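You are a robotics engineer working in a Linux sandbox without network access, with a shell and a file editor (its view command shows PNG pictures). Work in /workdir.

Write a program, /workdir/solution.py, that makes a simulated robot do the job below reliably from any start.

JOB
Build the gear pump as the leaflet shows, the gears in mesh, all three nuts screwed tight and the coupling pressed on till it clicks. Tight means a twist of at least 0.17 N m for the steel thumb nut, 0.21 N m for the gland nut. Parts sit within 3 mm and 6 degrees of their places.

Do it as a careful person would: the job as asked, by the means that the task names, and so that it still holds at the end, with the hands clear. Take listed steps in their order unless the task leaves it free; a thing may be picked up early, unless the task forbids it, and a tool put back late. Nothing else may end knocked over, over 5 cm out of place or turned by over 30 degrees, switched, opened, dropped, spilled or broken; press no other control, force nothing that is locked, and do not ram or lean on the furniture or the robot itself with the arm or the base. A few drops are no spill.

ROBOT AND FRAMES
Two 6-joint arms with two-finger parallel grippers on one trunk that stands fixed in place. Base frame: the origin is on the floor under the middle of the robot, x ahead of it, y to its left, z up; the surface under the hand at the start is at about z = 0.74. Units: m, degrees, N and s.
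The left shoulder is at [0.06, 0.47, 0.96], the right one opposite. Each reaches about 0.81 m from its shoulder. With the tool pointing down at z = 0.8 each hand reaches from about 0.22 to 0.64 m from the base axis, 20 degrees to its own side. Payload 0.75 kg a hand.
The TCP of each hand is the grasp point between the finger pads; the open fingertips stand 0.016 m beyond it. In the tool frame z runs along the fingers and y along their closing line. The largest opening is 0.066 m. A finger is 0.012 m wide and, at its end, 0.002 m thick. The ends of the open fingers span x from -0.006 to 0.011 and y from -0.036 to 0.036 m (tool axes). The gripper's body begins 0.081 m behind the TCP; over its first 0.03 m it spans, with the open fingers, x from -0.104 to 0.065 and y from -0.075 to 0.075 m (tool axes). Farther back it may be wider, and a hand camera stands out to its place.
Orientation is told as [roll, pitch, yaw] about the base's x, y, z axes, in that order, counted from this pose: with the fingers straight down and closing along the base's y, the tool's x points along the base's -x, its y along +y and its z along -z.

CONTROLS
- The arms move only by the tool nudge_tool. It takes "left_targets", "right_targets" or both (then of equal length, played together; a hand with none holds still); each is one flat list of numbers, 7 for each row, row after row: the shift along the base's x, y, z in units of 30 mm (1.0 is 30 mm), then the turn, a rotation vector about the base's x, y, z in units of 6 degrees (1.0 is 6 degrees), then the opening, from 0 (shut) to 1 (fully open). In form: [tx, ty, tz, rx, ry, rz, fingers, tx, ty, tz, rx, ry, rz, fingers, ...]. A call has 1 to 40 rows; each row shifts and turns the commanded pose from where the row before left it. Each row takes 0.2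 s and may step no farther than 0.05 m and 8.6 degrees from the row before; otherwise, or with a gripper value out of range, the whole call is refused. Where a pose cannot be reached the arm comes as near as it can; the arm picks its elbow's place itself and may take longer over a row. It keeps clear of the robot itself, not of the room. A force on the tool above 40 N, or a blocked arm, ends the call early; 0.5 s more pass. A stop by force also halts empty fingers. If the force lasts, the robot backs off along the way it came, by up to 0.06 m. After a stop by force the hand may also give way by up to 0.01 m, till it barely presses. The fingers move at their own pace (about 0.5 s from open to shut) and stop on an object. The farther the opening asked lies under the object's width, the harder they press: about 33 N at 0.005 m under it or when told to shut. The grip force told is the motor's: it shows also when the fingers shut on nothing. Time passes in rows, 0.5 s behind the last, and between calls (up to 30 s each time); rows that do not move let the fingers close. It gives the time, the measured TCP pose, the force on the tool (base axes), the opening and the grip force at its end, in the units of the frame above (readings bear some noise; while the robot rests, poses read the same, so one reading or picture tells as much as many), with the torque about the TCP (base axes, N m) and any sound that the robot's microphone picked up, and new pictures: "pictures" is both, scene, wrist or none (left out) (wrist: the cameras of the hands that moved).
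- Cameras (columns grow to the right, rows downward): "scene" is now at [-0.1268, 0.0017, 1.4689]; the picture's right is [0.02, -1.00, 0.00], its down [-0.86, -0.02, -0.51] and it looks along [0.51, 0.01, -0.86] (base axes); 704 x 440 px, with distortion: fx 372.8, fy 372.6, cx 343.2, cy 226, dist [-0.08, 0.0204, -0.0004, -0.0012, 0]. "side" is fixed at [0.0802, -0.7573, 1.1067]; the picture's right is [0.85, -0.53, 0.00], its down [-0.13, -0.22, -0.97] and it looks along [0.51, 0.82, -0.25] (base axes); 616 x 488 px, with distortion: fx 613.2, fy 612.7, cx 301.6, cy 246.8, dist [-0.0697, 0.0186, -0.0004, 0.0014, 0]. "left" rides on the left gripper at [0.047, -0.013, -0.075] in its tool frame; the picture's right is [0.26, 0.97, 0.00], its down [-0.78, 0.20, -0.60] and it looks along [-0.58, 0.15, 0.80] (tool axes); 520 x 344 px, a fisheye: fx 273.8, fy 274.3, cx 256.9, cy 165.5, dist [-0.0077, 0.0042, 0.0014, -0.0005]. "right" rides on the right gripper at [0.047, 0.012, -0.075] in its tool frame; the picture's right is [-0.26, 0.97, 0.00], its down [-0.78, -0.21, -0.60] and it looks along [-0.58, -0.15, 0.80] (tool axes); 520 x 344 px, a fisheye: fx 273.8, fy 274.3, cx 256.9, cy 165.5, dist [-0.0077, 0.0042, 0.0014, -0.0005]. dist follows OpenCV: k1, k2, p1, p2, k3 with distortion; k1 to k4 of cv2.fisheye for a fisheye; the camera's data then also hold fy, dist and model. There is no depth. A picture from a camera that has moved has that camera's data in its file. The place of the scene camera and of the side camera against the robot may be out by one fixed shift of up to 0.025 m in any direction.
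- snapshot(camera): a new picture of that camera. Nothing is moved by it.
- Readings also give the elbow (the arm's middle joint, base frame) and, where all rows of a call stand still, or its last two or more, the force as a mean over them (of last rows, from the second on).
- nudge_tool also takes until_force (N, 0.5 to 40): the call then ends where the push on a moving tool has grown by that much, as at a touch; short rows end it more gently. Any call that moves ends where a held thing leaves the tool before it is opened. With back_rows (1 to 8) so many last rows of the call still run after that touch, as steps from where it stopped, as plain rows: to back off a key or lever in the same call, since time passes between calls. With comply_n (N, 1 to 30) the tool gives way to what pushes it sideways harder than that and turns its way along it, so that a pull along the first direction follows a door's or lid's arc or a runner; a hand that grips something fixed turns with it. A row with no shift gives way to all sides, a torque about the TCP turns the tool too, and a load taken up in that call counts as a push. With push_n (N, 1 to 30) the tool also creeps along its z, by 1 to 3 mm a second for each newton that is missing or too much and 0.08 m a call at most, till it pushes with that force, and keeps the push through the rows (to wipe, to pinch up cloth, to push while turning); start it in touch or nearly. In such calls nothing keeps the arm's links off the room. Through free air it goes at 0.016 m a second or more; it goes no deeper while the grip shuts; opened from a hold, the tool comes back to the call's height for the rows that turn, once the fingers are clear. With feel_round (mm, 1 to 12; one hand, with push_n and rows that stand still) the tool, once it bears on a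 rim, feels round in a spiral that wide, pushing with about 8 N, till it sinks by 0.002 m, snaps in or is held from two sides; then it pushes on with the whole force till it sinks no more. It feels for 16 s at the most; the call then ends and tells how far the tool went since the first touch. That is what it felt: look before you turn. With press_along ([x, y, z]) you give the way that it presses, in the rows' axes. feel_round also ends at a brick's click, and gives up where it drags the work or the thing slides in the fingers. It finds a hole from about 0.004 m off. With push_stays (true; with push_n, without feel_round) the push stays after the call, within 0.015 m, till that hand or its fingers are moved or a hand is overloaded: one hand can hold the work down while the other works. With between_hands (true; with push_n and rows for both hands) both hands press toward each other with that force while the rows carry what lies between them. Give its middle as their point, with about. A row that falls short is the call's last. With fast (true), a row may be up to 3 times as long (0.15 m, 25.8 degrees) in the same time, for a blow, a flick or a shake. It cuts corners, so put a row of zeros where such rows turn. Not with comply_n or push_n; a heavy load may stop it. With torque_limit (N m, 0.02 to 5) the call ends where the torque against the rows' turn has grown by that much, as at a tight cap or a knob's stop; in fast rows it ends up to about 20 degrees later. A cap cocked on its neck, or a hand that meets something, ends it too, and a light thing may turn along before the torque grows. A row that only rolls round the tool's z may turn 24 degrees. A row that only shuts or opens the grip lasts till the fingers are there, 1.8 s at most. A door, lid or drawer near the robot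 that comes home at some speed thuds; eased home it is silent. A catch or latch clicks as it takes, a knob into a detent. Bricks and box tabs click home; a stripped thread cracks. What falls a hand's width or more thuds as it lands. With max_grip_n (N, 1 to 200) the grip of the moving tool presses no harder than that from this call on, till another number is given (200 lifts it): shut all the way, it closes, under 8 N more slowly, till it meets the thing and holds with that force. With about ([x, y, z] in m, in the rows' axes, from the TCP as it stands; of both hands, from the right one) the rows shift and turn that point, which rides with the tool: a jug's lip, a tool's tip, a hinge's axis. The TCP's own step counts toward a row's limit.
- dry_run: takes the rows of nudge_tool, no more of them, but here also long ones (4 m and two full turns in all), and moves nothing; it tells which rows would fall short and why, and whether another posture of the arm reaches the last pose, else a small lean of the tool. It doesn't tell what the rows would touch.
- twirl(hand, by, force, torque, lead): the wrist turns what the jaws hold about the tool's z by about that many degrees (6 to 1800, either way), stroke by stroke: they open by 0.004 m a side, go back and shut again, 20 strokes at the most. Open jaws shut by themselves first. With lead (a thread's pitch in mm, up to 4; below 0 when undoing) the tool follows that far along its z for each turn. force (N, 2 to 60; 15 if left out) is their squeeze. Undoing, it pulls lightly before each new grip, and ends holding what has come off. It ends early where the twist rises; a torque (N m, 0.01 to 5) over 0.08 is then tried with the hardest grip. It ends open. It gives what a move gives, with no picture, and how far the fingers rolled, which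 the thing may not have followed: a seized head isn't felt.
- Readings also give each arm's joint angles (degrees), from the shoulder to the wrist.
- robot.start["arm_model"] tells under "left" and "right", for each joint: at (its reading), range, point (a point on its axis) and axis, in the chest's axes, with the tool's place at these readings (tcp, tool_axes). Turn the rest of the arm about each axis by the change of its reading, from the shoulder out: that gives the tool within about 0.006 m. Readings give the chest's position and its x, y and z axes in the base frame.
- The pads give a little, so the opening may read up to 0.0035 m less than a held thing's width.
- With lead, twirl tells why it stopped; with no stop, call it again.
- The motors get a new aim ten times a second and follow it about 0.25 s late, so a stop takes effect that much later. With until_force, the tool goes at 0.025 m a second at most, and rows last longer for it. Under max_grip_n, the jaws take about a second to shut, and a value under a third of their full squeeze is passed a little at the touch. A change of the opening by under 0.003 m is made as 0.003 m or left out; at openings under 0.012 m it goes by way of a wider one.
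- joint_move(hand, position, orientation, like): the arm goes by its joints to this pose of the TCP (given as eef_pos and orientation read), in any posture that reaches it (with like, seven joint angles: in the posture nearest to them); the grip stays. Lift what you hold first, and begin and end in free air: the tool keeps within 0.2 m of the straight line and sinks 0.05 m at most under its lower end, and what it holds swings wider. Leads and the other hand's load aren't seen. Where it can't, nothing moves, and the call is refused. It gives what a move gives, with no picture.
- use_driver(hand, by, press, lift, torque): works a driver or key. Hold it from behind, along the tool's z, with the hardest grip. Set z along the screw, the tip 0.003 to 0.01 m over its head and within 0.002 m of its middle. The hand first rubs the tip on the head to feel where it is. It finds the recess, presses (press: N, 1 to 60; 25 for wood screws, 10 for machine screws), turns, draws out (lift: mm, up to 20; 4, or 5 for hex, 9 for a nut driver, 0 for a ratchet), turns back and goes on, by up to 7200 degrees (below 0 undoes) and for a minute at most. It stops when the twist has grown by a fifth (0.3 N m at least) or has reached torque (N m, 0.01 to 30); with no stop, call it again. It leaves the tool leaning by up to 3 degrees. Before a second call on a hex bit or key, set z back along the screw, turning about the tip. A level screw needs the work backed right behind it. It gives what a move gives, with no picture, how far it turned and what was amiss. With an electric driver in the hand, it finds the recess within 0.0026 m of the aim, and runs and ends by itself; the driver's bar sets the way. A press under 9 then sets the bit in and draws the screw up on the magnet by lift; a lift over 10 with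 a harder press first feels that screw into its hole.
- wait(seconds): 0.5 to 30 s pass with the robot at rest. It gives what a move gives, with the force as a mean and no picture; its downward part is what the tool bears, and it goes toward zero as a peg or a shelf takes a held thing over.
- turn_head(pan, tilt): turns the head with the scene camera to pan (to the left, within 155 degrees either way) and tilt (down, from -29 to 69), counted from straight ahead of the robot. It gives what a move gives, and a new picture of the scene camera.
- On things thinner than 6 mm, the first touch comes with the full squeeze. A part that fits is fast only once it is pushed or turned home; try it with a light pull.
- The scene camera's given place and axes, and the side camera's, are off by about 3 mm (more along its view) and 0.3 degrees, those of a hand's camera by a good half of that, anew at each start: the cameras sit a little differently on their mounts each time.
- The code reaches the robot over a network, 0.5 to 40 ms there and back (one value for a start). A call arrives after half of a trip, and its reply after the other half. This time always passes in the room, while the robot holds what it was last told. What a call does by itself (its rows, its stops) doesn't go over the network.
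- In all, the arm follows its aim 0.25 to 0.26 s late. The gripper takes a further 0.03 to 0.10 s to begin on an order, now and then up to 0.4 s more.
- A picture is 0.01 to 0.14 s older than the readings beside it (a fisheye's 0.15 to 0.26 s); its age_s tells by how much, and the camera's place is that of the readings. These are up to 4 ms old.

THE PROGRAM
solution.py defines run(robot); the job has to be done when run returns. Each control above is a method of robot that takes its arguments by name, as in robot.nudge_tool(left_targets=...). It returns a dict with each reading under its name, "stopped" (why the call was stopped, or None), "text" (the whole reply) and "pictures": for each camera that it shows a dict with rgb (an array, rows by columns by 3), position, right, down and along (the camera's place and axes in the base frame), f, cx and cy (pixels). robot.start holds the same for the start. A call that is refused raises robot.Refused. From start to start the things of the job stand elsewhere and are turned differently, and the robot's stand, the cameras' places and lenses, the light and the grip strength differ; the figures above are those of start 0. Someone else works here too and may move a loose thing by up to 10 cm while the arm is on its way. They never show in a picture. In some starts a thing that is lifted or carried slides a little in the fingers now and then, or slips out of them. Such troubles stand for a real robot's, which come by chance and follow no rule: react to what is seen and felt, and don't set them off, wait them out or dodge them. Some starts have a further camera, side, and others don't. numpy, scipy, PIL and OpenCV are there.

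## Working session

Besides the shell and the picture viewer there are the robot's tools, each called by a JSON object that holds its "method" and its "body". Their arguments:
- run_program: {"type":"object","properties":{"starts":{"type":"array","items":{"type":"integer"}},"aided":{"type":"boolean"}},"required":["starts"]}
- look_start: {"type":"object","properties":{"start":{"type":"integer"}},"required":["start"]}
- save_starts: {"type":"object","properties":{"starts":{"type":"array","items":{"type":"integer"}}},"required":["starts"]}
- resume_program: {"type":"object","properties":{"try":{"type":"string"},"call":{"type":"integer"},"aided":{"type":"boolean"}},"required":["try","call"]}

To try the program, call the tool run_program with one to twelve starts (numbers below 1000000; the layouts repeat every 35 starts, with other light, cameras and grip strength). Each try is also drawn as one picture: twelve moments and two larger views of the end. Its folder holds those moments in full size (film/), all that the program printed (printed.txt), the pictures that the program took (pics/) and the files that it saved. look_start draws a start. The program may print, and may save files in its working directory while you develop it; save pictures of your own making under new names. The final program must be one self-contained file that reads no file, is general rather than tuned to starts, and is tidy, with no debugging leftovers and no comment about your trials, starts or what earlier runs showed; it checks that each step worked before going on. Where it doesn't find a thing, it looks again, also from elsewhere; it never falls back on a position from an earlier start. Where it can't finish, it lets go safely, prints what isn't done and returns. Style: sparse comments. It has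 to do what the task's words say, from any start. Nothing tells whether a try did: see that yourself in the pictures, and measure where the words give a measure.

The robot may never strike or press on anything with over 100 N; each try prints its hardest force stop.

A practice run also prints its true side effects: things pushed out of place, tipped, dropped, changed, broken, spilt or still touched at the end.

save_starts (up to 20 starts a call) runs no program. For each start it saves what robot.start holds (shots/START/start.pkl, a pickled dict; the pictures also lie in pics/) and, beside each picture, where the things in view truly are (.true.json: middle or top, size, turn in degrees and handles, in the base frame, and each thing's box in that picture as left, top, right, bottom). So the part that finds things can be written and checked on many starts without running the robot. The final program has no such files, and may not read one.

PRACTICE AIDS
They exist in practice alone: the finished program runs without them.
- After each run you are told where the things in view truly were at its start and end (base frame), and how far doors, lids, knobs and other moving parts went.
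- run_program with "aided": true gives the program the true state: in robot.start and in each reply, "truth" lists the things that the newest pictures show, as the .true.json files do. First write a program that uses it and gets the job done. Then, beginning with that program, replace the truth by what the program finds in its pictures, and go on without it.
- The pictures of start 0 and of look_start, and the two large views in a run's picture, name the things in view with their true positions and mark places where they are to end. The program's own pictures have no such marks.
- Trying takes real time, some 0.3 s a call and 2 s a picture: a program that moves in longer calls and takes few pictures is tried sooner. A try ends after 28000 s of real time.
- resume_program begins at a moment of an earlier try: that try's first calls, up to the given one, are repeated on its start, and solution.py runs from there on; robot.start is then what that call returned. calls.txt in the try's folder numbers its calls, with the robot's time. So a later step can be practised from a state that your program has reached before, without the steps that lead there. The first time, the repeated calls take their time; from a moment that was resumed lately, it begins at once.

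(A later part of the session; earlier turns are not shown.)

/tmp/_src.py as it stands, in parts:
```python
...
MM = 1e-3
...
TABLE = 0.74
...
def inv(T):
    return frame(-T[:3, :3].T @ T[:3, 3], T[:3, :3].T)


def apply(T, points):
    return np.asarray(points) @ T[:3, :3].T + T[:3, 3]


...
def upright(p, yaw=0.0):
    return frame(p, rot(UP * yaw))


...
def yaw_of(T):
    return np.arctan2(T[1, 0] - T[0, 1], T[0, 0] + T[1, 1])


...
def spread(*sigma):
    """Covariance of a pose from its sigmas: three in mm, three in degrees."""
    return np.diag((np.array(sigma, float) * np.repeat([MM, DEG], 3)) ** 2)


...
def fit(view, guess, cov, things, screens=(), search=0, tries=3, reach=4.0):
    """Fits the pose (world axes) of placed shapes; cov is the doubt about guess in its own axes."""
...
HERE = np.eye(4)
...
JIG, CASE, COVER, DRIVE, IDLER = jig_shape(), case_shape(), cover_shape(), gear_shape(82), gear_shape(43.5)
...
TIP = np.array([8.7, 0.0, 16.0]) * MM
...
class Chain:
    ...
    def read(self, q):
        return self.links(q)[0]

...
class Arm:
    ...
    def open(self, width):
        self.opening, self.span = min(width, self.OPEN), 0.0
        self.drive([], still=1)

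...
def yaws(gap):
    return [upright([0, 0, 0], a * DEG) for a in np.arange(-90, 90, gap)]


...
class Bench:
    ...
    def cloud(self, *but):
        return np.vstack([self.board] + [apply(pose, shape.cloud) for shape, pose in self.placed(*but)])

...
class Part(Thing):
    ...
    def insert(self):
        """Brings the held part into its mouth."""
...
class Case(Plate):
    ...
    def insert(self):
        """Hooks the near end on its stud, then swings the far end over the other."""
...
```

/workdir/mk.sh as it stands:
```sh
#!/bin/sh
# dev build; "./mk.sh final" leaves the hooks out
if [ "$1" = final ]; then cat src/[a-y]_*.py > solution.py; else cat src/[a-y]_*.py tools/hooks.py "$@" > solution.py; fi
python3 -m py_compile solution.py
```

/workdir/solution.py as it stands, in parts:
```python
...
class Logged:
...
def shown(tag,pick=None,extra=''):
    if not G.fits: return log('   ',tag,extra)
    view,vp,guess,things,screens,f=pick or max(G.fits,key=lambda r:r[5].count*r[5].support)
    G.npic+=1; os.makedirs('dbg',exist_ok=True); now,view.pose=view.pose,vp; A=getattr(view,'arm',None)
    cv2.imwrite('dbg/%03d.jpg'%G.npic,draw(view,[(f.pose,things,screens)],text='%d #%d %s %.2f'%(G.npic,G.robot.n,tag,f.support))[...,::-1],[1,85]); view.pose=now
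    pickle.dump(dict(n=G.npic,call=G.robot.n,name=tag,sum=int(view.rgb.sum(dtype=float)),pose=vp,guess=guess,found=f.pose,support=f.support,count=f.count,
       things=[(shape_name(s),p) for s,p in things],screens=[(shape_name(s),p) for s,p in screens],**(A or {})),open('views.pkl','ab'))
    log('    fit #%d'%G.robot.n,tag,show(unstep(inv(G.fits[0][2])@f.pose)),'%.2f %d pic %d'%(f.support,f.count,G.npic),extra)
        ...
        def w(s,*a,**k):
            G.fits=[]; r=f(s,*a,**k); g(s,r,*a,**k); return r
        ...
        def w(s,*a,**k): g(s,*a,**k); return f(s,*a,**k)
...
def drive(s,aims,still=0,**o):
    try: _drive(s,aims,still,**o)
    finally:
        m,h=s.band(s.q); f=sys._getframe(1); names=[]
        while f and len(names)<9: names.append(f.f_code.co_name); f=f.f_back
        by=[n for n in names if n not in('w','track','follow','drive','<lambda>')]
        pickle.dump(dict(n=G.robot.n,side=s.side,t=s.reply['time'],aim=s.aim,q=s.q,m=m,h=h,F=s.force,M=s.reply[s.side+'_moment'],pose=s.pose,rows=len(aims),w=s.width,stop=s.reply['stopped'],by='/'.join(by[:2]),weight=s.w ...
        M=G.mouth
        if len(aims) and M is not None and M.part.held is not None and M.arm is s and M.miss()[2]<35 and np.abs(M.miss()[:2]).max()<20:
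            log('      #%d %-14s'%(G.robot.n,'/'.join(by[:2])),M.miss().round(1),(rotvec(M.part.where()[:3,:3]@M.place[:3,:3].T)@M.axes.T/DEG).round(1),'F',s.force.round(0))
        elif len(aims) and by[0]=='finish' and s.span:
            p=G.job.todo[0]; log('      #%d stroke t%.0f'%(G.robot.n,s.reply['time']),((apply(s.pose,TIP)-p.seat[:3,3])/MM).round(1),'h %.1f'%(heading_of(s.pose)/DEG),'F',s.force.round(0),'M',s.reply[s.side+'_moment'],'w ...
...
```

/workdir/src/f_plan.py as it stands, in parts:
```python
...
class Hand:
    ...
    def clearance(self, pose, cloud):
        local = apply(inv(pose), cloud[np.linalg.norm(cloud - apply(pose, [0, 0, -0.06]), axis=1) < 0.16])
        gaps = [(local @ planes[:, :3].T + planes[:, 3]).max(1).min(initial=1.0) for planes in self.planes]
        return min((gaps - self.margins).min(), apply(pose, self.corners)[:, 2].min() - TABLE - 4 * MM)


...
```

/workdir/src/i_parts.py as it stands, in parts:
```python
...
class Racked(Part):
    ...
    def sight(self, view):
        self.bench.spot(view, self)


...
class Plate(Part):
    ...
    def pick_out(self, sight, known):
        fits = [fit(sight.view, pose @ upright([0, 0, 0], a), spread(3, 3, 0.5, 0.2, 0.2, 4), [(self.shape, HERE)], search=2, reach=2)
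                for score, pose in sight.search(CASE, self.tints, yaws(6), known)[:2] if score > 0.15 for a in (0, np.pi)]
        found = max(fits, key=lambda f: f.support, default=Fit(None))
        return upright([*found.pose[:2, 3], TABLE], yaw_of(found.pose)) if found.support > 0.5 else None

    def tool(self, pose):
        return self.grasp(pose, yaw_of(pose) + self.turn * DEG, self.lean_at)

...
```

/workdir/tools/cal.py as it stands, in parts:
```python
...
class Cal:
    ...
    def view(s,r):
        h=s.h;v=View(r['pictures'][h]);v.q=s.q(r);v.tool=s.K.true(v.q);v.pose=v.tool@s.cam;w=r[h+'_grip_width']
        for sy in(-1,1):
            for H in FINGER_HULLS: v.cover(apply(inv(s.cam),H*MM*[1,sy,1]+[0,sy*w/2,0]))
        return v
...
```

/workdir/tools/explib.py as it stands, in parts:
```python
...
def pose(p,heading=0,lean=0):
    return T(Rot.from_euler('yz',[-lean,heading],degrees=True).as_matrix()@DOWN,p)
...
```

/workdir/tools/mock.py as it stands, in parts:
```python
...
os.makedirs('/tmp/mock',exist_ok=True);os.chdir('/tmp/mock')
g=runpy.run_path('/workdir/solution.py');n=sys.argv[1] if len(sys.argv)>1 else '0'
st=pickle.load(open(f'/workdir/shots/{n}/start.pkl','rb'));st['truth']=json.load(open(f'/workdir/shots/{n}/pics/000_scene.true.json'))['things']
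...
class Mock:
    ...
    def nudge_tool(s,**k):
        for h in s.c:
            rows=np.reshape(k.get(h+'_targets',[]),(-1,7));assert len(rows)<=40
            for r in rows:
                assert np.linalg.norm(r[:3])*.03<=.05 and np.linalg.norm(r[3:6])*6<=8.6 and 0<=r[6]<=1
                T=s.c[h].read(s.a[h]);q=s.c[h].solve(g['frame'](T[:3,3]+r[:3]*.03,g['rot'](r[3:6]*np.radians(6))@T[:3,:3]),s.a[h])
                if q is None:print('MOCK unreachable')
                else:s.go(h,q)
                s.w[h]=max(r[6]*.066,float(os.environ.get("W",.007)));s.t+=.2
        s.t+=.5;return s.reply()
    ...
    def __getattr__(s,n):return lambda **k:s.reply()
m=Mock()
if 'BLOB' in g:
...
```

```bash
cd /workdir && cat > tools/sub.py <<'E'
def sub(f,a,b,n=1):
    f='/workdir/'+f;s=open(f).read();assert a in s,(f,a);assert n!=1 or s.count(a)==1,(f,a,s.count(a));open(f,'w').write(s.replace(a,b))
E
python3 - <<'E'
import sys;sys.path.insert(0,'tools');from sub import sub
sub('src/f_plan.py','''        local = apply(inv(pose), cloud[np.linalg.norm(cloud - apply(pose, [0, 0, -0.06]), axis=1) < 0.16])
''','''        cloud = cloud[cloud[:, 2] > apply(pose, TIP)[2] - MM]
        local = apply(inv(pose), cloud[np.linalg.norm(cloud - apply(pose, [0, 0, -0.06]), axis=1) < 0.16])
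''')
E
python3 tools/plancheck.py 0 1; (python3 tools/plancheck.py $(seq 2 18) > /tmp/p1.txt 2>&1 &  python3 tools/plancheck.py $(seq 19 34) > /tmp/p2.txt 2>&1; wait); cat /tmp/p1.txt /tmp/p2.txt
```

```text
0 bush 1.5 l42 t-119 p-25 | bush 0.8 l42 t-121 p-15 | dowel 3.6 l42 t32 p-53 | dowel 0.9 l38 t49 p-53 | gear  | drive 0.4 l38 t-83 p-55 | idler 6.2 l45 t63 p-1 | cover drag108,0 g45 | thumb 0.5 l42 t121 p60 sw[76.  6.] | thumb 0.4 l38 t-125 p-12 sw[ 13. -87.] | seal 0.2 l38 t-107 p-27 | gland relay r [0.34 0.  ] 0.3 l40 t-131 p-59 sw[  0. -80.] | coupl 0.3 l40 t-101 p-27
1 bush 1.5 l42 t-115 p-25 | bush 0.8 l42 t37 p-15 | dowel 3.6 l42 t32 p-53 | dowel 0.9 l38 t49 p-53 | gear  | drive 0.4 l38 t-83 p-55 | idler 6.2 l45 t56 p-1 | cover drag93,0 g45 | thumb 0.5 l42 t118 p60 sw[76.  6.] | thumb 0.6 l38 t-64 p-12 sw[ 13. -87.] | seal 0.2 l38 t-94 p-27 | gland relay r [0.34 0.  ] 0.3 l40 t-131 p-59 sw[  0. -80.] | coupl 0.3 l40 t-93 p-27
2 bush 1.4 | bush 0.8 | dowel 3.6 | dowel 0.9 | gear  drag10,0 g0 | drive 0.4 | idler 6.2 | cover drag103,0 g45 | thumb 0.5 | thumb 0.4 | seal 0.3 | gland relay r [0.34 0.  ] 0.3 | coupl 0.3
3 bush 1.5 | bush 0.9 | dowel 3.7 | dowel 0.9 | gear  | drive 0.4 | idler 6.2 | cover drag142,14 g60 | thumb 0.5 | thumb 0.4 | seal 0.3 | gland 1.4 | coupl 0.3
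4 bush 1.5 | bush 1.0 | dowel 3.6 | dowel 0.9 | gear  | drive 0.4 | idler 6.3 | cover drag66,0 g45 | thumb 0.5 | thumb 0.4 | seal 0.3 | gland 0.4 | coupl 0.3
5 bush 1.4 | bush 0.9 | dowel 3.6 | dowel 0.9 | gear  | drive 0.4 | idler 6.2 | cover drag113,0 g45 | thumb 0.5 | thumb 0.4 | seal 0.2 | gland relay r [0.34 0.  ] 0.3 | coupl 0.3
6 bush 1.6 | bush 0.8 | dowel 3.6 | dowel 0.9 | gear  | drive 0.4 | idler 6.2 | cover drag92,0 g45 | thumb 0.5 | thumb 0.4 | seal 0.3 | gland relay r [0.34 0.  ] 0.3 | coupl 0.3
7 bush 1.5 | bush 0.8 | dowel 3.7 | dowel 0.9 | gear  | drive 0.4 | idler 6.3 | cover drag132,0 g45 | thumb 0.5 | thumb 0.4 | seal 0.3 | gland relay r [0.34 0.  ] 0.3 | coupl 0.3
8 bush 1.5 | bush 0.8 | dowel 3.6 | dowel 0.9 | gear  | drive 0.4 | idler 6.2 | cover drag79,0 g45 | thumb 0.5 | thumb 0.4 | seal 0.3 | gland 0.3 | coupl 0.3
9 bush 1.5 | bush 0.8 | dowel 3.6 | dowel 0.9 | gear  | drive 0.4 | idler 6.3 | cover drag150,-15 g45 | thumb 0.5 | thumb 0.3 | seal 0.2 | gland relay r [0.34 0.  ] 0.3 | coupl 0.3
10 bush 1.5 | bush 0.8 | dowel 3.6 | dowel 0.9 | gear  | drive 0.4 | idler 6.2 | cover drag146,14 g60 | thumb 0.5 | thumb 0.4 | seal 0.2 | gland 0.4 | coupl 0.3
11 bush 1.5 | bush 0.9 | dowel 3.7 | dowel 0.9 | gear  | drive 0.4 | idler 6.2 | cover drag156,14 g60 | thumb 0.5 | thumb 0.4 | seal 0.3 | gland 0.3 | coupl 0.3
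12 bush 1.4 | bush 0.9 | dowel 3.6 | dowel 0.9 | gear  | drive 0.4 | idler 6.2 | cover drag114,29 g60 | thumb 0.5 | thumb 0.4 | seal 0.3 | gland 0.5 | coupl 0.3
13 bush 1.5 | bush 0.8 | dowel 3.6 | dowel 0.9 | gear  | drive 0.4 | idler 6.2 | cover drag110,0 g45 | thumb 0.5 | thumb 0.4 | seal 0.3 | gland relay r [0.34 0.  ] 0.3 | coupl 0.3
14 bush 1.5 | bush 0.8 | dowel 3.6 | dowel 0.9 | gear  | drive 0.4 | idler 6.3 | cover drag119,0 g45 | thumb 0.5 | thumb 0.4 | seal 0.3 | gland relay r [0.34 0.  ] 0.3 | coupl 0.3
15 bush 1.5 | bush relay l [0.34 0.  ] 0.8 | dowel 3.7 | dowel 0.9 | gear  | drive 0.4 | idler 6.3 | cover drag118,-14 g45 | thumb 0.5 | thumb 0.4 | seal 0.3 | gland relay r [0.34 0.  ] 0.3 | coupl 0.3
16 bush 1.6 | bush 0.9 | dowel 3.6 | dowel 0.9 | gear  | drive 0.4 | idler 6.2 | cover drag126,0 g35 | thumb 0.5 | thumb 0.4 | seal 0.3 | gland relay r [0.34 0.  ] 0.3 | coupl 0.3
17 bush 1.5 | bush 0.8 | dowel 3.6 | dowel 0.9 | gear  drag16,-14 g0 | drive 0.4 | idler 6.2 | cover drag104,14 g60 | thumb 0.5 | thumb 2.3 | seal 0.3 | gland relay r [0.34 0.  ] 0.3 | coupl 0.3
18 bush 1.5 | bush 0.8 | dowel 3.6 | dowel 0.9 | gear  | drive 0.4 | idler 6.2 | cover drag168,29 g75 | thumb 0.5 | thumb 0.5 | seal 0.3 | gland relay r [0.34 0.  ] 0.3 | coupl 0.3
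19 bush 1.5 | bush 0.8 | dowel 3.7 | dowel 0.9 | gear  | drive 0.4 | idler 6.3 | cover drag108,0 g60 | thumb 0.5 | thumb 0.4 | seal 0.3 | gland relay r [0.34 0.  ] 0.3 | coupl 0.3
20 bush 1.5 | bush 0.8 | dowel 3.6 | dowel 0.9 | gear  | drive 0.4 | idler 6.2 | cover drag132,0 g45 | thumb 0.5 | thumb 0.4 | seal 0.3 | gland 0.6 | coupl 0.3
21 bush 1.5 | bush 2.6 | dowel 3.6 | dowel 0.9 | gear  | drive 0.4 | idler 6.2 | cover drag111,0 g45 | thumb 0.5 | thumb 0.4 | seal 0.3 | gland relay r [0.34 0.  ] 0.3 | coupl 0.3
22 bush 1.5 | bush 2.6 | dowel 3.6 | dowel 0.9 | gear  | drive 0.4 | idler 6.2 | cover drag129,0 g45 | thumb 0.5 | thumb 0.4 | seal 0.3 | gland 0.3 | coupl 0.3
23 bush 1.5 | bush 0.9 | dowel 3.6 | dowel 0.9 | gear  | drive 0.4 | idler 6.2 | cover drag95,0 g45 | thumb 0.5 | thumb 0.4 | seal 0.3 | gland 0.9 | coupl 0.3
24 bush 1.5 | bush 0.9 | dowel 3.6 | dowel 0.9 | gear  | drive 0.4 | idler 6.3 | cover drag99,0 g45 | thumb 0.5 | thumb 0.4 | seal 0.3 | gland relay r [0.34 0.  ] 0.3 | coupl 0.3
25 bush 1.5 | bush 0.8 | dowel 3.6 | dowel 0.9 | gear  | drive 0.4 | idler 6.3 | cover drag55,14 g60 | thumb 0.5 | thumb 0.4 | seal 0.3 | gland relay r [0.34 0.  ] 0.3 | coupl 0.3
26 bush 1.5 | bush 0.8 | dowel 3.6 | dowel 0.9 | gear  | drive 0.4 | idler 6.2 | cover drag84,14 g60 | thumb 0.5 | thumb 0.4 | seal 0.2 | gland relay r [0.34 0.  ] 0.3 | coupl 0.3
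27 bush 1.5 | bush 2.7 | dowel 3.6 | dowel 0.9 | gear  | drive 0.4 | idler 6.2 | cover drag142,0 g35 | thumb 0.5 | thumb 0.4 | seal 0.3 | gland relay r [0.34 0.  ] 0.3 | coupl 0.3
28 bush 1.5 | bush 0.8 | dowel 3.6 | dowel 0.9 | gear  | drive 0.4 | idler 6.2 | cover drag81,0 g45 | thumb 0.5 | thumb 0.4 | seal 0.3 | gland relay r [0.34 0.  ] 0.3 | coupl 0.3
29 bush 1.5 | bush 0.8 | dowel 3.6 | dowel 0.9 | gear  | drive 0.4 | idler 6.3 | cover drag67,0 g45 | thumb 0.5 | thumb 0.4 | seal 0.3 | gland relay r [0.34 0.  ] 0.3 | coupl 0.3
30 bush 1.5 | bush 0.8 | dowel 3.6 | dowel 0.9 | gear  | drive 0.4 | idler 6.2 | cover drag133,0 g45 | thumb 0.5 | thumb 0.4 | seal 0.3 | gland 0.4 | coupl 0.3
31 bush 1.5 | bush 1.1 | dowel 3.6 | dowel 0.9 | gear  | drive 0.4 | idler 6.2 | cover drag151,0 g45 | thumb 0.5 | thumb 0.4 | seal 0.3 | gland 0.5 | coupl 0.3
32 bush 1.5 | bush 1.9 | dowel 3.7 | dowel 0.9 | gear  | drive 0.4 | idler 6.3 | cover drag126,0 g45 | thumb 0.5 | thumb 0.4 | seal 0.3 | gland 0.3 | coupl 0.3
33 bush 1.5 | bush 0.8 | dowel 3.6 | dowel 0.9 | gear  | drive 0.4 | idler 6.2 | cover drag157,29 g60 | thumb 0.5 | thumb 0.4 | seal 0.3 | gland relay r [0.34 0.  ] 0.3 | coupl 0.3
34 bush 1.4 | bush 1.0 | dowel 3.6 | dowel 0.9 | gear  | drive 0.4 | idler 6.2 | cover drag164,0 g90 | thumb 0.5 | thumb 0.3 | seal 0.3 | gland relay r [0.34 0.  ] 0.3 | coupl 0.3
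```

```bash
cd /workdir && cat > tools/mock2.py <<'E'
"""kinematic stand-in with all fits stubbed as good, only to catch crashes"""
import sys,os,pickle,json,numpy as np
src=open('/workdir/tools/mock.py').read()
src=src[:src.index("m=Mock()")].replace("g=runpy.run_path('/workdir/solution.py')","g={'__name__':'sol'};exec(compile(open('/workdir/solution.py').read(),'/workdir/solution.py','exec'),g)")
src=src.replace('s.w[h]=max(r[6]*.066,float(os.environ.get("W",.007)))','s.w[h]=max(r[6]*.066,getattr(g["G"].job.bench,h).span)')
exec(src)
for f in('log.txt','views.pkl','drive.pkl'):
    if os.path.exists(f):os.remove(f)
real=g['_fit']
def fake(view,guess,cov,things,*a,**k):
    if not view.fisheye:return real(view,guess,cov,things,*a,**k)
    return g['Fit'](guess,np.linalg.inv(g['spread'](.3,.3,.3,.1,.1,.1)),.8,100)
g['_fit']=fake
m=Mock()
_n=m.nudge_tool
def n(**k):
    r=_n(**k)
    if g['G'].job.bench.left.push>14:r['text']='heard: snap'
    for h in('left','right'):r[h+'_moment']=[0,0,.4 if len(g['G'].job.todo or [])and isinstance(g['G'].job.todo[0],g['Nut']) and m.t%400>250 else .05]
    return r
m.nudge_tool=n
g['run'](m)
E
time python3 tools/mock2.py 1; grep -v "^      #\|fit #" /tmp/mock/log.txt | cut -c1-200 | head -120
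```

```text
#177 gear case: there's no way to draw the gear case nearer
#192 gear case: there's no way to draw the gear case nearer
#207 gear case: there's no way to draw the gear case nearer
#222 gear case: there's no way to draw the gear case nearer
#237 gear case: there's no way to draw the gear case nearer
#252 gear case: there's no way to draw the gear case nearer
#267 gear case: there's no way to draw the gear case nearer
#267 stopped: the gear case couldn't be put on
#270 not done: gear case, drive gear, idler gear, cover, thumb nut, thumb nut, seal, gland nut, coupling
    survey #7 bush [390. 148.   0.] TRUE unseen
    survey #7 bush [510.  158.5   0. ] TRUE unseen
    survey #7 gear case None TRUE unseen
    survey #7 cover [ 501.6 -145.4   -8.8] TRUE unseen
    survey #7 thumb nut [ 429.  -135.5    0. ] TRUE unseen
    survey #7 thumb nut [ 364.5 -177.5    0. ] TRUE unseen
    survey #7 seal [519. 271.   0.] TRUE unseen
    survey #7 gland nut [ 361.5 -257.     0. ] TRUE unseen
    survey #7 coupling [409.5 331.    0. ] TRUE unseen
    rack [ 10.4 254.    0.    0.    0.    0. ] teeth [np.float64(0.0), np.float64(0.0)]
STEP bush #43 t66
  take #43 bush left heading -117 lean 42 put -30 [390. 148.   0.]
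  shut #53 [-0.1 -0.   0.1] w 15.3 0.1
  insert #56 bush
  release #67 bush
STEP bush #71 t104
  take #71 bush left heading 37 lean 42 put -24 [510.  158.5   0. ]
  shut #82 [-0.1  0.2  0.1] w 15.3 0.1
  insert #85 bush
  release #96 bush
STEP dowel pin #100 t140
  take #100 dowel pin left heading 8 lean 42 put -46 [588.1 191.    0. ]
  shut #111 [-0.1  0.1  0.1] w 8.0 0.1
  insert #114 dowel pin
  release #127 dowel pin
STEP dowel pin #131 t176
  take #131 dowel pin left heading 48 lean 38 put -50 [588.1 239.    0. ]
  shut #142 [-0.9  0.7 -0.8] w 8.0 0.1
  insert #145 dowel pin
  release #158 dowel pin
STEP gear case #162 t215
    survey #166 gear case None TRUE unseen
    survey #166 cover [ 501.6 -145.4   -8.8] TRUE unseen
    survey #166 thumb nut [ 429.  -135.5    0. ] TRUE unseen
    survey #166 thumb nut [ 364.5 -177.5    0. ] TRUE unseen
    survey #166 seal [519. 271.   0.] TRUE unseen
    survey #166 gland nut [ 361.5 -257.     0. ] TRUE unseen
    survey #166 coupling [409.5 331.    0. ] TRUE unseen
    survey #167 gear case None TRUE unseen
    survey #167 cover [ 501.6 -145.4   -8.8] TRUE unseen
    survey #167 thumb nut [ 429.  -135.5    0. ] TRUE unseen
    survey #167 thumb nut [ 364.5 -177.5    0. ] TRUE unseen
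    survey #167 seal [519. 271.   0.] TRUE unseen
    survey #167 gland nut [ 361.5 -257.     0. ] TRUE unseen
    survey #167 coupling [409.5 331.    0. ] TRUE unseen
    survey #168 gear case None TRUE unseen
    survey #168 cover [ 501.6 -145.4   -8.8] TRUE unseen
    survey #168 thumb nut [ 429.  -135.5    0. ] TRUE unseen
    survey #168 thumb nut [ 364.5 -177.5    0. ] TRUE unseen
    survey #168 seal [519. 271.   0.] TRUE unseen
    survey #168 gland nut [ 361.5 -257.     0. ] TRUE unseen
    survey #168 coupling [409.5 331.    0. ] TRUE unseen
    survey #169 gear case None TRUE unseen
    survey #169 cover [ 501.6 -145.4   -8.8] TRUE unseen
    survey #169 thumb nut [ 429.  -135.5    0. ] TRUE unseen
    survey #169 thumb nut [ 364.5 -177.5    0. ] TRUE unseen
    survey #169 seal [519. 271.   0.] TRUE unseen
    survey #169 gland nut [ 361.5 -257.     0. ] TRUE unseen
    survey #169 coupling [409.5 331.    0. ] TRUE unseen
    survey #172 gear case [558. 439.  60.] TRUE unseen
!! #177 gear case: there's no way to draw the gear case nearer
    survey #181 gear case None TRUE unseen
    survey #181 cover [ 501.6 -145.4   -8.8] TRUE unseen
    survey #181 thumb nut [ 429.  -135.5    0. ] TRUE unseen
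    survey #181 thumb nut [ 364.5 -177.5    0. ] TRUE unseen
    survey #181 seal [519. 271.   0.] TRUE unseen
    survey #181 gland nut [ 361.5 -257.     0. ] TRUE unseen
    survey #181 coupling [409.5 331.    0. ] TRUE unseen
    survey #182 gear case None TRUE unseen
    survey #182 cover [ 501.6 -145.4   -8.8] TRUE unseen
    survey #182 thumb nut [ 429.  -135.5    0. ] TRUE unseen
    survey #182 thumb nut [ 364.5 -177.5    0. ] TRUE unseen
    survey #182 seal [519. 271.   0.] TRUE unseen
    survey #182 gland nut [ 361.5 -257.     0. ] TRUE unseen
    survey #182 coupling [409.5 331.    0. ] TRUE unseen
    survey #183 gear case None TRUE unseen
    survey #183 cover [ 501.6 -145.4   -8.8] TRUE unseen
    survey #183 thumb nut [ 429.  -135.5    0. ] TRUE unseen
    survey #183 thumb nut [ 364.5 -177.5    0. ] TRUE unseen
    survey #183 seal [519. 271.   0.] TRUE unseen
    survey #183 gland nut [ 361.5 -257.     0. ] TRUE unseen
    survey #183 coupling [409.5 331.    0. ] TRUE unseen
    survey #184 gear case None TRUE unseen
    survey #184 cover [ 501.6 -145.4   -8.8] TRUE unseen
    survey #184 thumb nut [ 429.  -135.5    0. ] TRUE unseen
    survey #184 thumb nut [ 364.5 -177.5    0. ] TRUE unseen
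    survey #184 seal [519. 271.   0.] TRUE unseen
    survey #184 gland nut [ 361.5 -257.     0. ] TRUE unseen
    survey #184 coupling [409.5 331.    0. ] TRUE unseen
    survey #187 gear case [558. 439.  60.] TRUE unseen
!! #192 gear case: there's no way to draw the gear case nearer
    survey #196 gear case None TRUE unseen
    survey #196 cover [ 501.6 -145.4   -8.8] TRUE unseen
    survey #196 thumb nut [ 429.  -135.5    0. ] TRUE unseen
    survey #196 thumb nut [ 364.5 -177.5    0. ] TRUE unseen
    survey #196 seal [519. 271.   0.] TRUE unseen
    survey #196 gland nut [ 361.5 -257.     0. ] TRUE unseen
    survey #196 coupling [409.5 331.    0. ] TRUE unseen
    survey #197 gear case None TRUE unseen
    survey #197 cover [ 501.6 -145.4   -8.8] TRUE unseen
    survey #197 thumb nut [ 429.  -135.5    0. ] TRUE unseen
    survey #197 thumb nut [ 364.5 -177.5    0. ] TRUE unseen
    survey #197 seal [519. 271.   0.] TRUE unseen
    survey #197 gland nut [ 361.5 -257.     0. ] TRUE unseen
    survey #197 coupling [409.5 331.    0. ] TRUE unseen
    survey #198 gear case None TRUE unseen
    survey #198 cover [ 501.6 -145.4   -8.8] TRUE unseen
    survey #198 thumb nut [ 429.  -135.5    0. ] TRUE unseen
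    survey #198 thumb nut [ 364.5 -177.5    0. ] TRUE unseen
    survey #198 seal [519. 271.   0.] TRUE unseen
    survey #198 gland nut [ 361.5 -257.     0. ] TRUE unseen
    survey #198 coupling [409.5 331.    0. ] TRUE unseen
    survey #199 gear case None TRUE unseen
    survey #199 cover [ 501.6 -145.4   -8.8] TRUE unseen
    survey #199 thumb nut [ 429.  -135.5    0. ] TRUE unseen
    survey #199 thumb nut [ 364.5 -177.5    0. ] TRUE unseen
    survey #199 seal [519. 271.   0.] TRUE unseen
    survey #199 gland nut [ 361.5 -257.     0. ] TRUE unseen
    survey #199 coupling [409.5 331.    0. ] TRUE unseen
    survey #202 gear case [558. 439.  60.] TRUE unseen
real	4m3.886s
user	4m1.359s
sys	0m1.882s
```

```bash
cd /workdir && python3 - <<'E'
import sys;sys.path.insert(0,'tools');from sub import sub
s=open('src/i_parts.py').read()
a=s.index('        fits = [fit(sight.view');b=s.index('    def tool(self, pose)')
s=s[:a]+'''        """The plates share their outline; their edges tell which is which, and which way round."""
        kinds = [t.shape for t in self.bench.things if t.loose and isinstance(t, Plate)]
        for score, guess in sight.search(CASE, self.tints, yaws(6), known)[:2]:
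            found, shape = max(((fit(sight.view, guess @ upright([0, 0, 0], a), spread(3, 3, 0.5, 0.2, 0.2, 4), [(shape, HERE)],
                                     search=2, reach=2), shape) for shape in kinds for a in (0, np.pi)), key=lambda f: f[0].support)
            if score > 0.15 and shape is self.shape and found.support > 0.5:
                return upright([*found.pose[:2, 3], TABLE], yaw_of(found.pose))
        return None

'''+s[b:]
open('src/i_parts.py','w').write(s)
sub('tools/mock2.py','m=Mock()\n_n','''m=Mock()
def survey(s,sight,parts):
    T=list(st['truth'])
    for p in parts:
        t=next(t for t in T if t['name']==g['TRUE'].get(p.name,p.name));T.remove(t)
        if p.pose is None:p.pose=g['shifted'](g['upright']([*t['centre'][:2],.74],np.radians(t['yaw']+90)),s.jig.pose[:3,3]-[.575,.03,.74])
g['Bench'].survey=survey
_n''')
E
./mk.sh; time python3 tools/mock2.py 1; grep -v "^      #\|fit #" /tmp/mock/log.txt | cut -c1-200 | tail -70
```

```text
#273 cover: there's no way to draw the cover nearer
#280 cover: there's no way to draw the cover nearer
#287 cover: there's no way to draw the cover nearer
#294 cover: there's no way to draw the cover nearer
#301 cover: there's no way to draw the cover nearer
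#308 cover: there's no way to draw the cover nearer
#315 cover: there's no way to draw the cover nearer
#315 stopped: the cover couldn't be put on
#318 not done: cover, thumb nut, thumb nut, seal, gland nut, coupling
    rack [ 10.4 254.    0.    0.    0.    0. ] teeth [np.float64(0.0), np.float64(0.0)]
STEP bush #43 t66
  take #43 bush left heading -117 lean 42 put -30 [389.6 148.5  -4. ]
  shut #53 [-0.1 -0.   0.1] w 15.3 0.1
  insert #56 bush
  release #67 bush
STEP bush #71 t104
  take #71 bush left heading 37 lean 42 put -20 [511.6 159.5  22. ]
  shut #82 [-0.1  0.2  0.1] w 15.3 0.1
  insert #85 bush
  release #96 bush
STEP dowel pin #100 t139
  take #100 dowel pin left heading 32 lean 42 put -46 [588.1 191.    0. ]
  shut #111 [-0.1  0.2  0.1] w 8.0 0.1
  insert #114 dowel pin
  release #127 dowel pin
STEP dowel pin #131 t177
  take #131 dowel pin left heading 48 lean 38 put -54 [588.1 239.    0. ]
  shut #142 [-0.8  0.7 -0.7] w 8.0 0.1
  insert #145 dowel pin
  release #158 dowel pin
STEP gear case #162 t217
  take #169 gear case right heading -9 lean 45 put None [ 496.6 -144.5   -9. ]
  release #196 gear case
STEP drive gear #200 t267
  take #200 drive gear left heading -85 lean 38 put -32 [588. 353.   0.]
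  shut #213 [-0.1 -0.1  0. ] w 8.0 0.1
  insert #216 drive gear
  release #230 drive gear
STEP idler gear #234 t313
  take #234 idler gear left heading 65 lean 45 put -6 [588.1 293.    0. ]
  shut #245 [-1.2  0.9 -1.1] w 8.0 0.1
  insert #248 idler gear
  release #262 idler gear
STEP cover #266 t354
!! #273 cover: there's no way to draw the cover nearer
!! #280 cover: there's no way to draw the cover nearer
!! #287 cover: there's no way to draw the cover nearer
!! #294 cover: there's no way to draw the cover nearer
!! #301 cover: there's no way to draw the cover nearer
!! #308 cover: there's no way to draw the cover nearer
!! #315 cover: there's no way to draw the cover nearer
!! #315 stopped: the cover couldn't be put on
!! #318 not done: cover, thumb nut, thumb nut, seal, gland nut, coupling
END #318 t439
real	6m33.231s
user	6m23.977s
sys	0m1.105s
```

```bash
cd /workdir && ls && wc -l src/* tools/hooks.py && cat mk.sh
```

```text
__pycache__
blob.py
exp1.py
exp10.py
exp11.py
exp12.py
exp13.py
exp14.py
exp15.py
exp16.py
exp17.py
exp18.py
exp19.py
exp2.py
exp20.py
exp21.py
exp22.py
exp23.py
exp24.py
exp25.py
exp26.py
exp27.py
exp28.py
exp3.py
exp4.py
exp5.py
exp6.py
exp7.py
exp8.py
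exp9.py
lib1.py
lib2.py
lib3.py
mk.sh
pics
runs
shots
solution.py
src
src_old
start0
tools
  100 src/a_geom.py
  251 src/b_vision.py
  104 src/c_models.py
   77 src/c_survey.py
  110 src/d_chain.py
  193 src/e_arm.py
   65 src/f_plan.py
  185 src/g_bench.py
  330 src/h_handling.py
  320 src/i_parts.py
   83 src/j_job.py
  164 tools/hooks.py
 1982 total
#!/bin/sh
# dev build; "./mk.sh final" leaves the hooks out
if [ "$1" = final ]; then cat src/[a-y]_*.py > solution.py; else cat src/[a-y]_*.py tools/hooks.py "$@" > solution.py; fi
python3 -m py_compile solution.py
```

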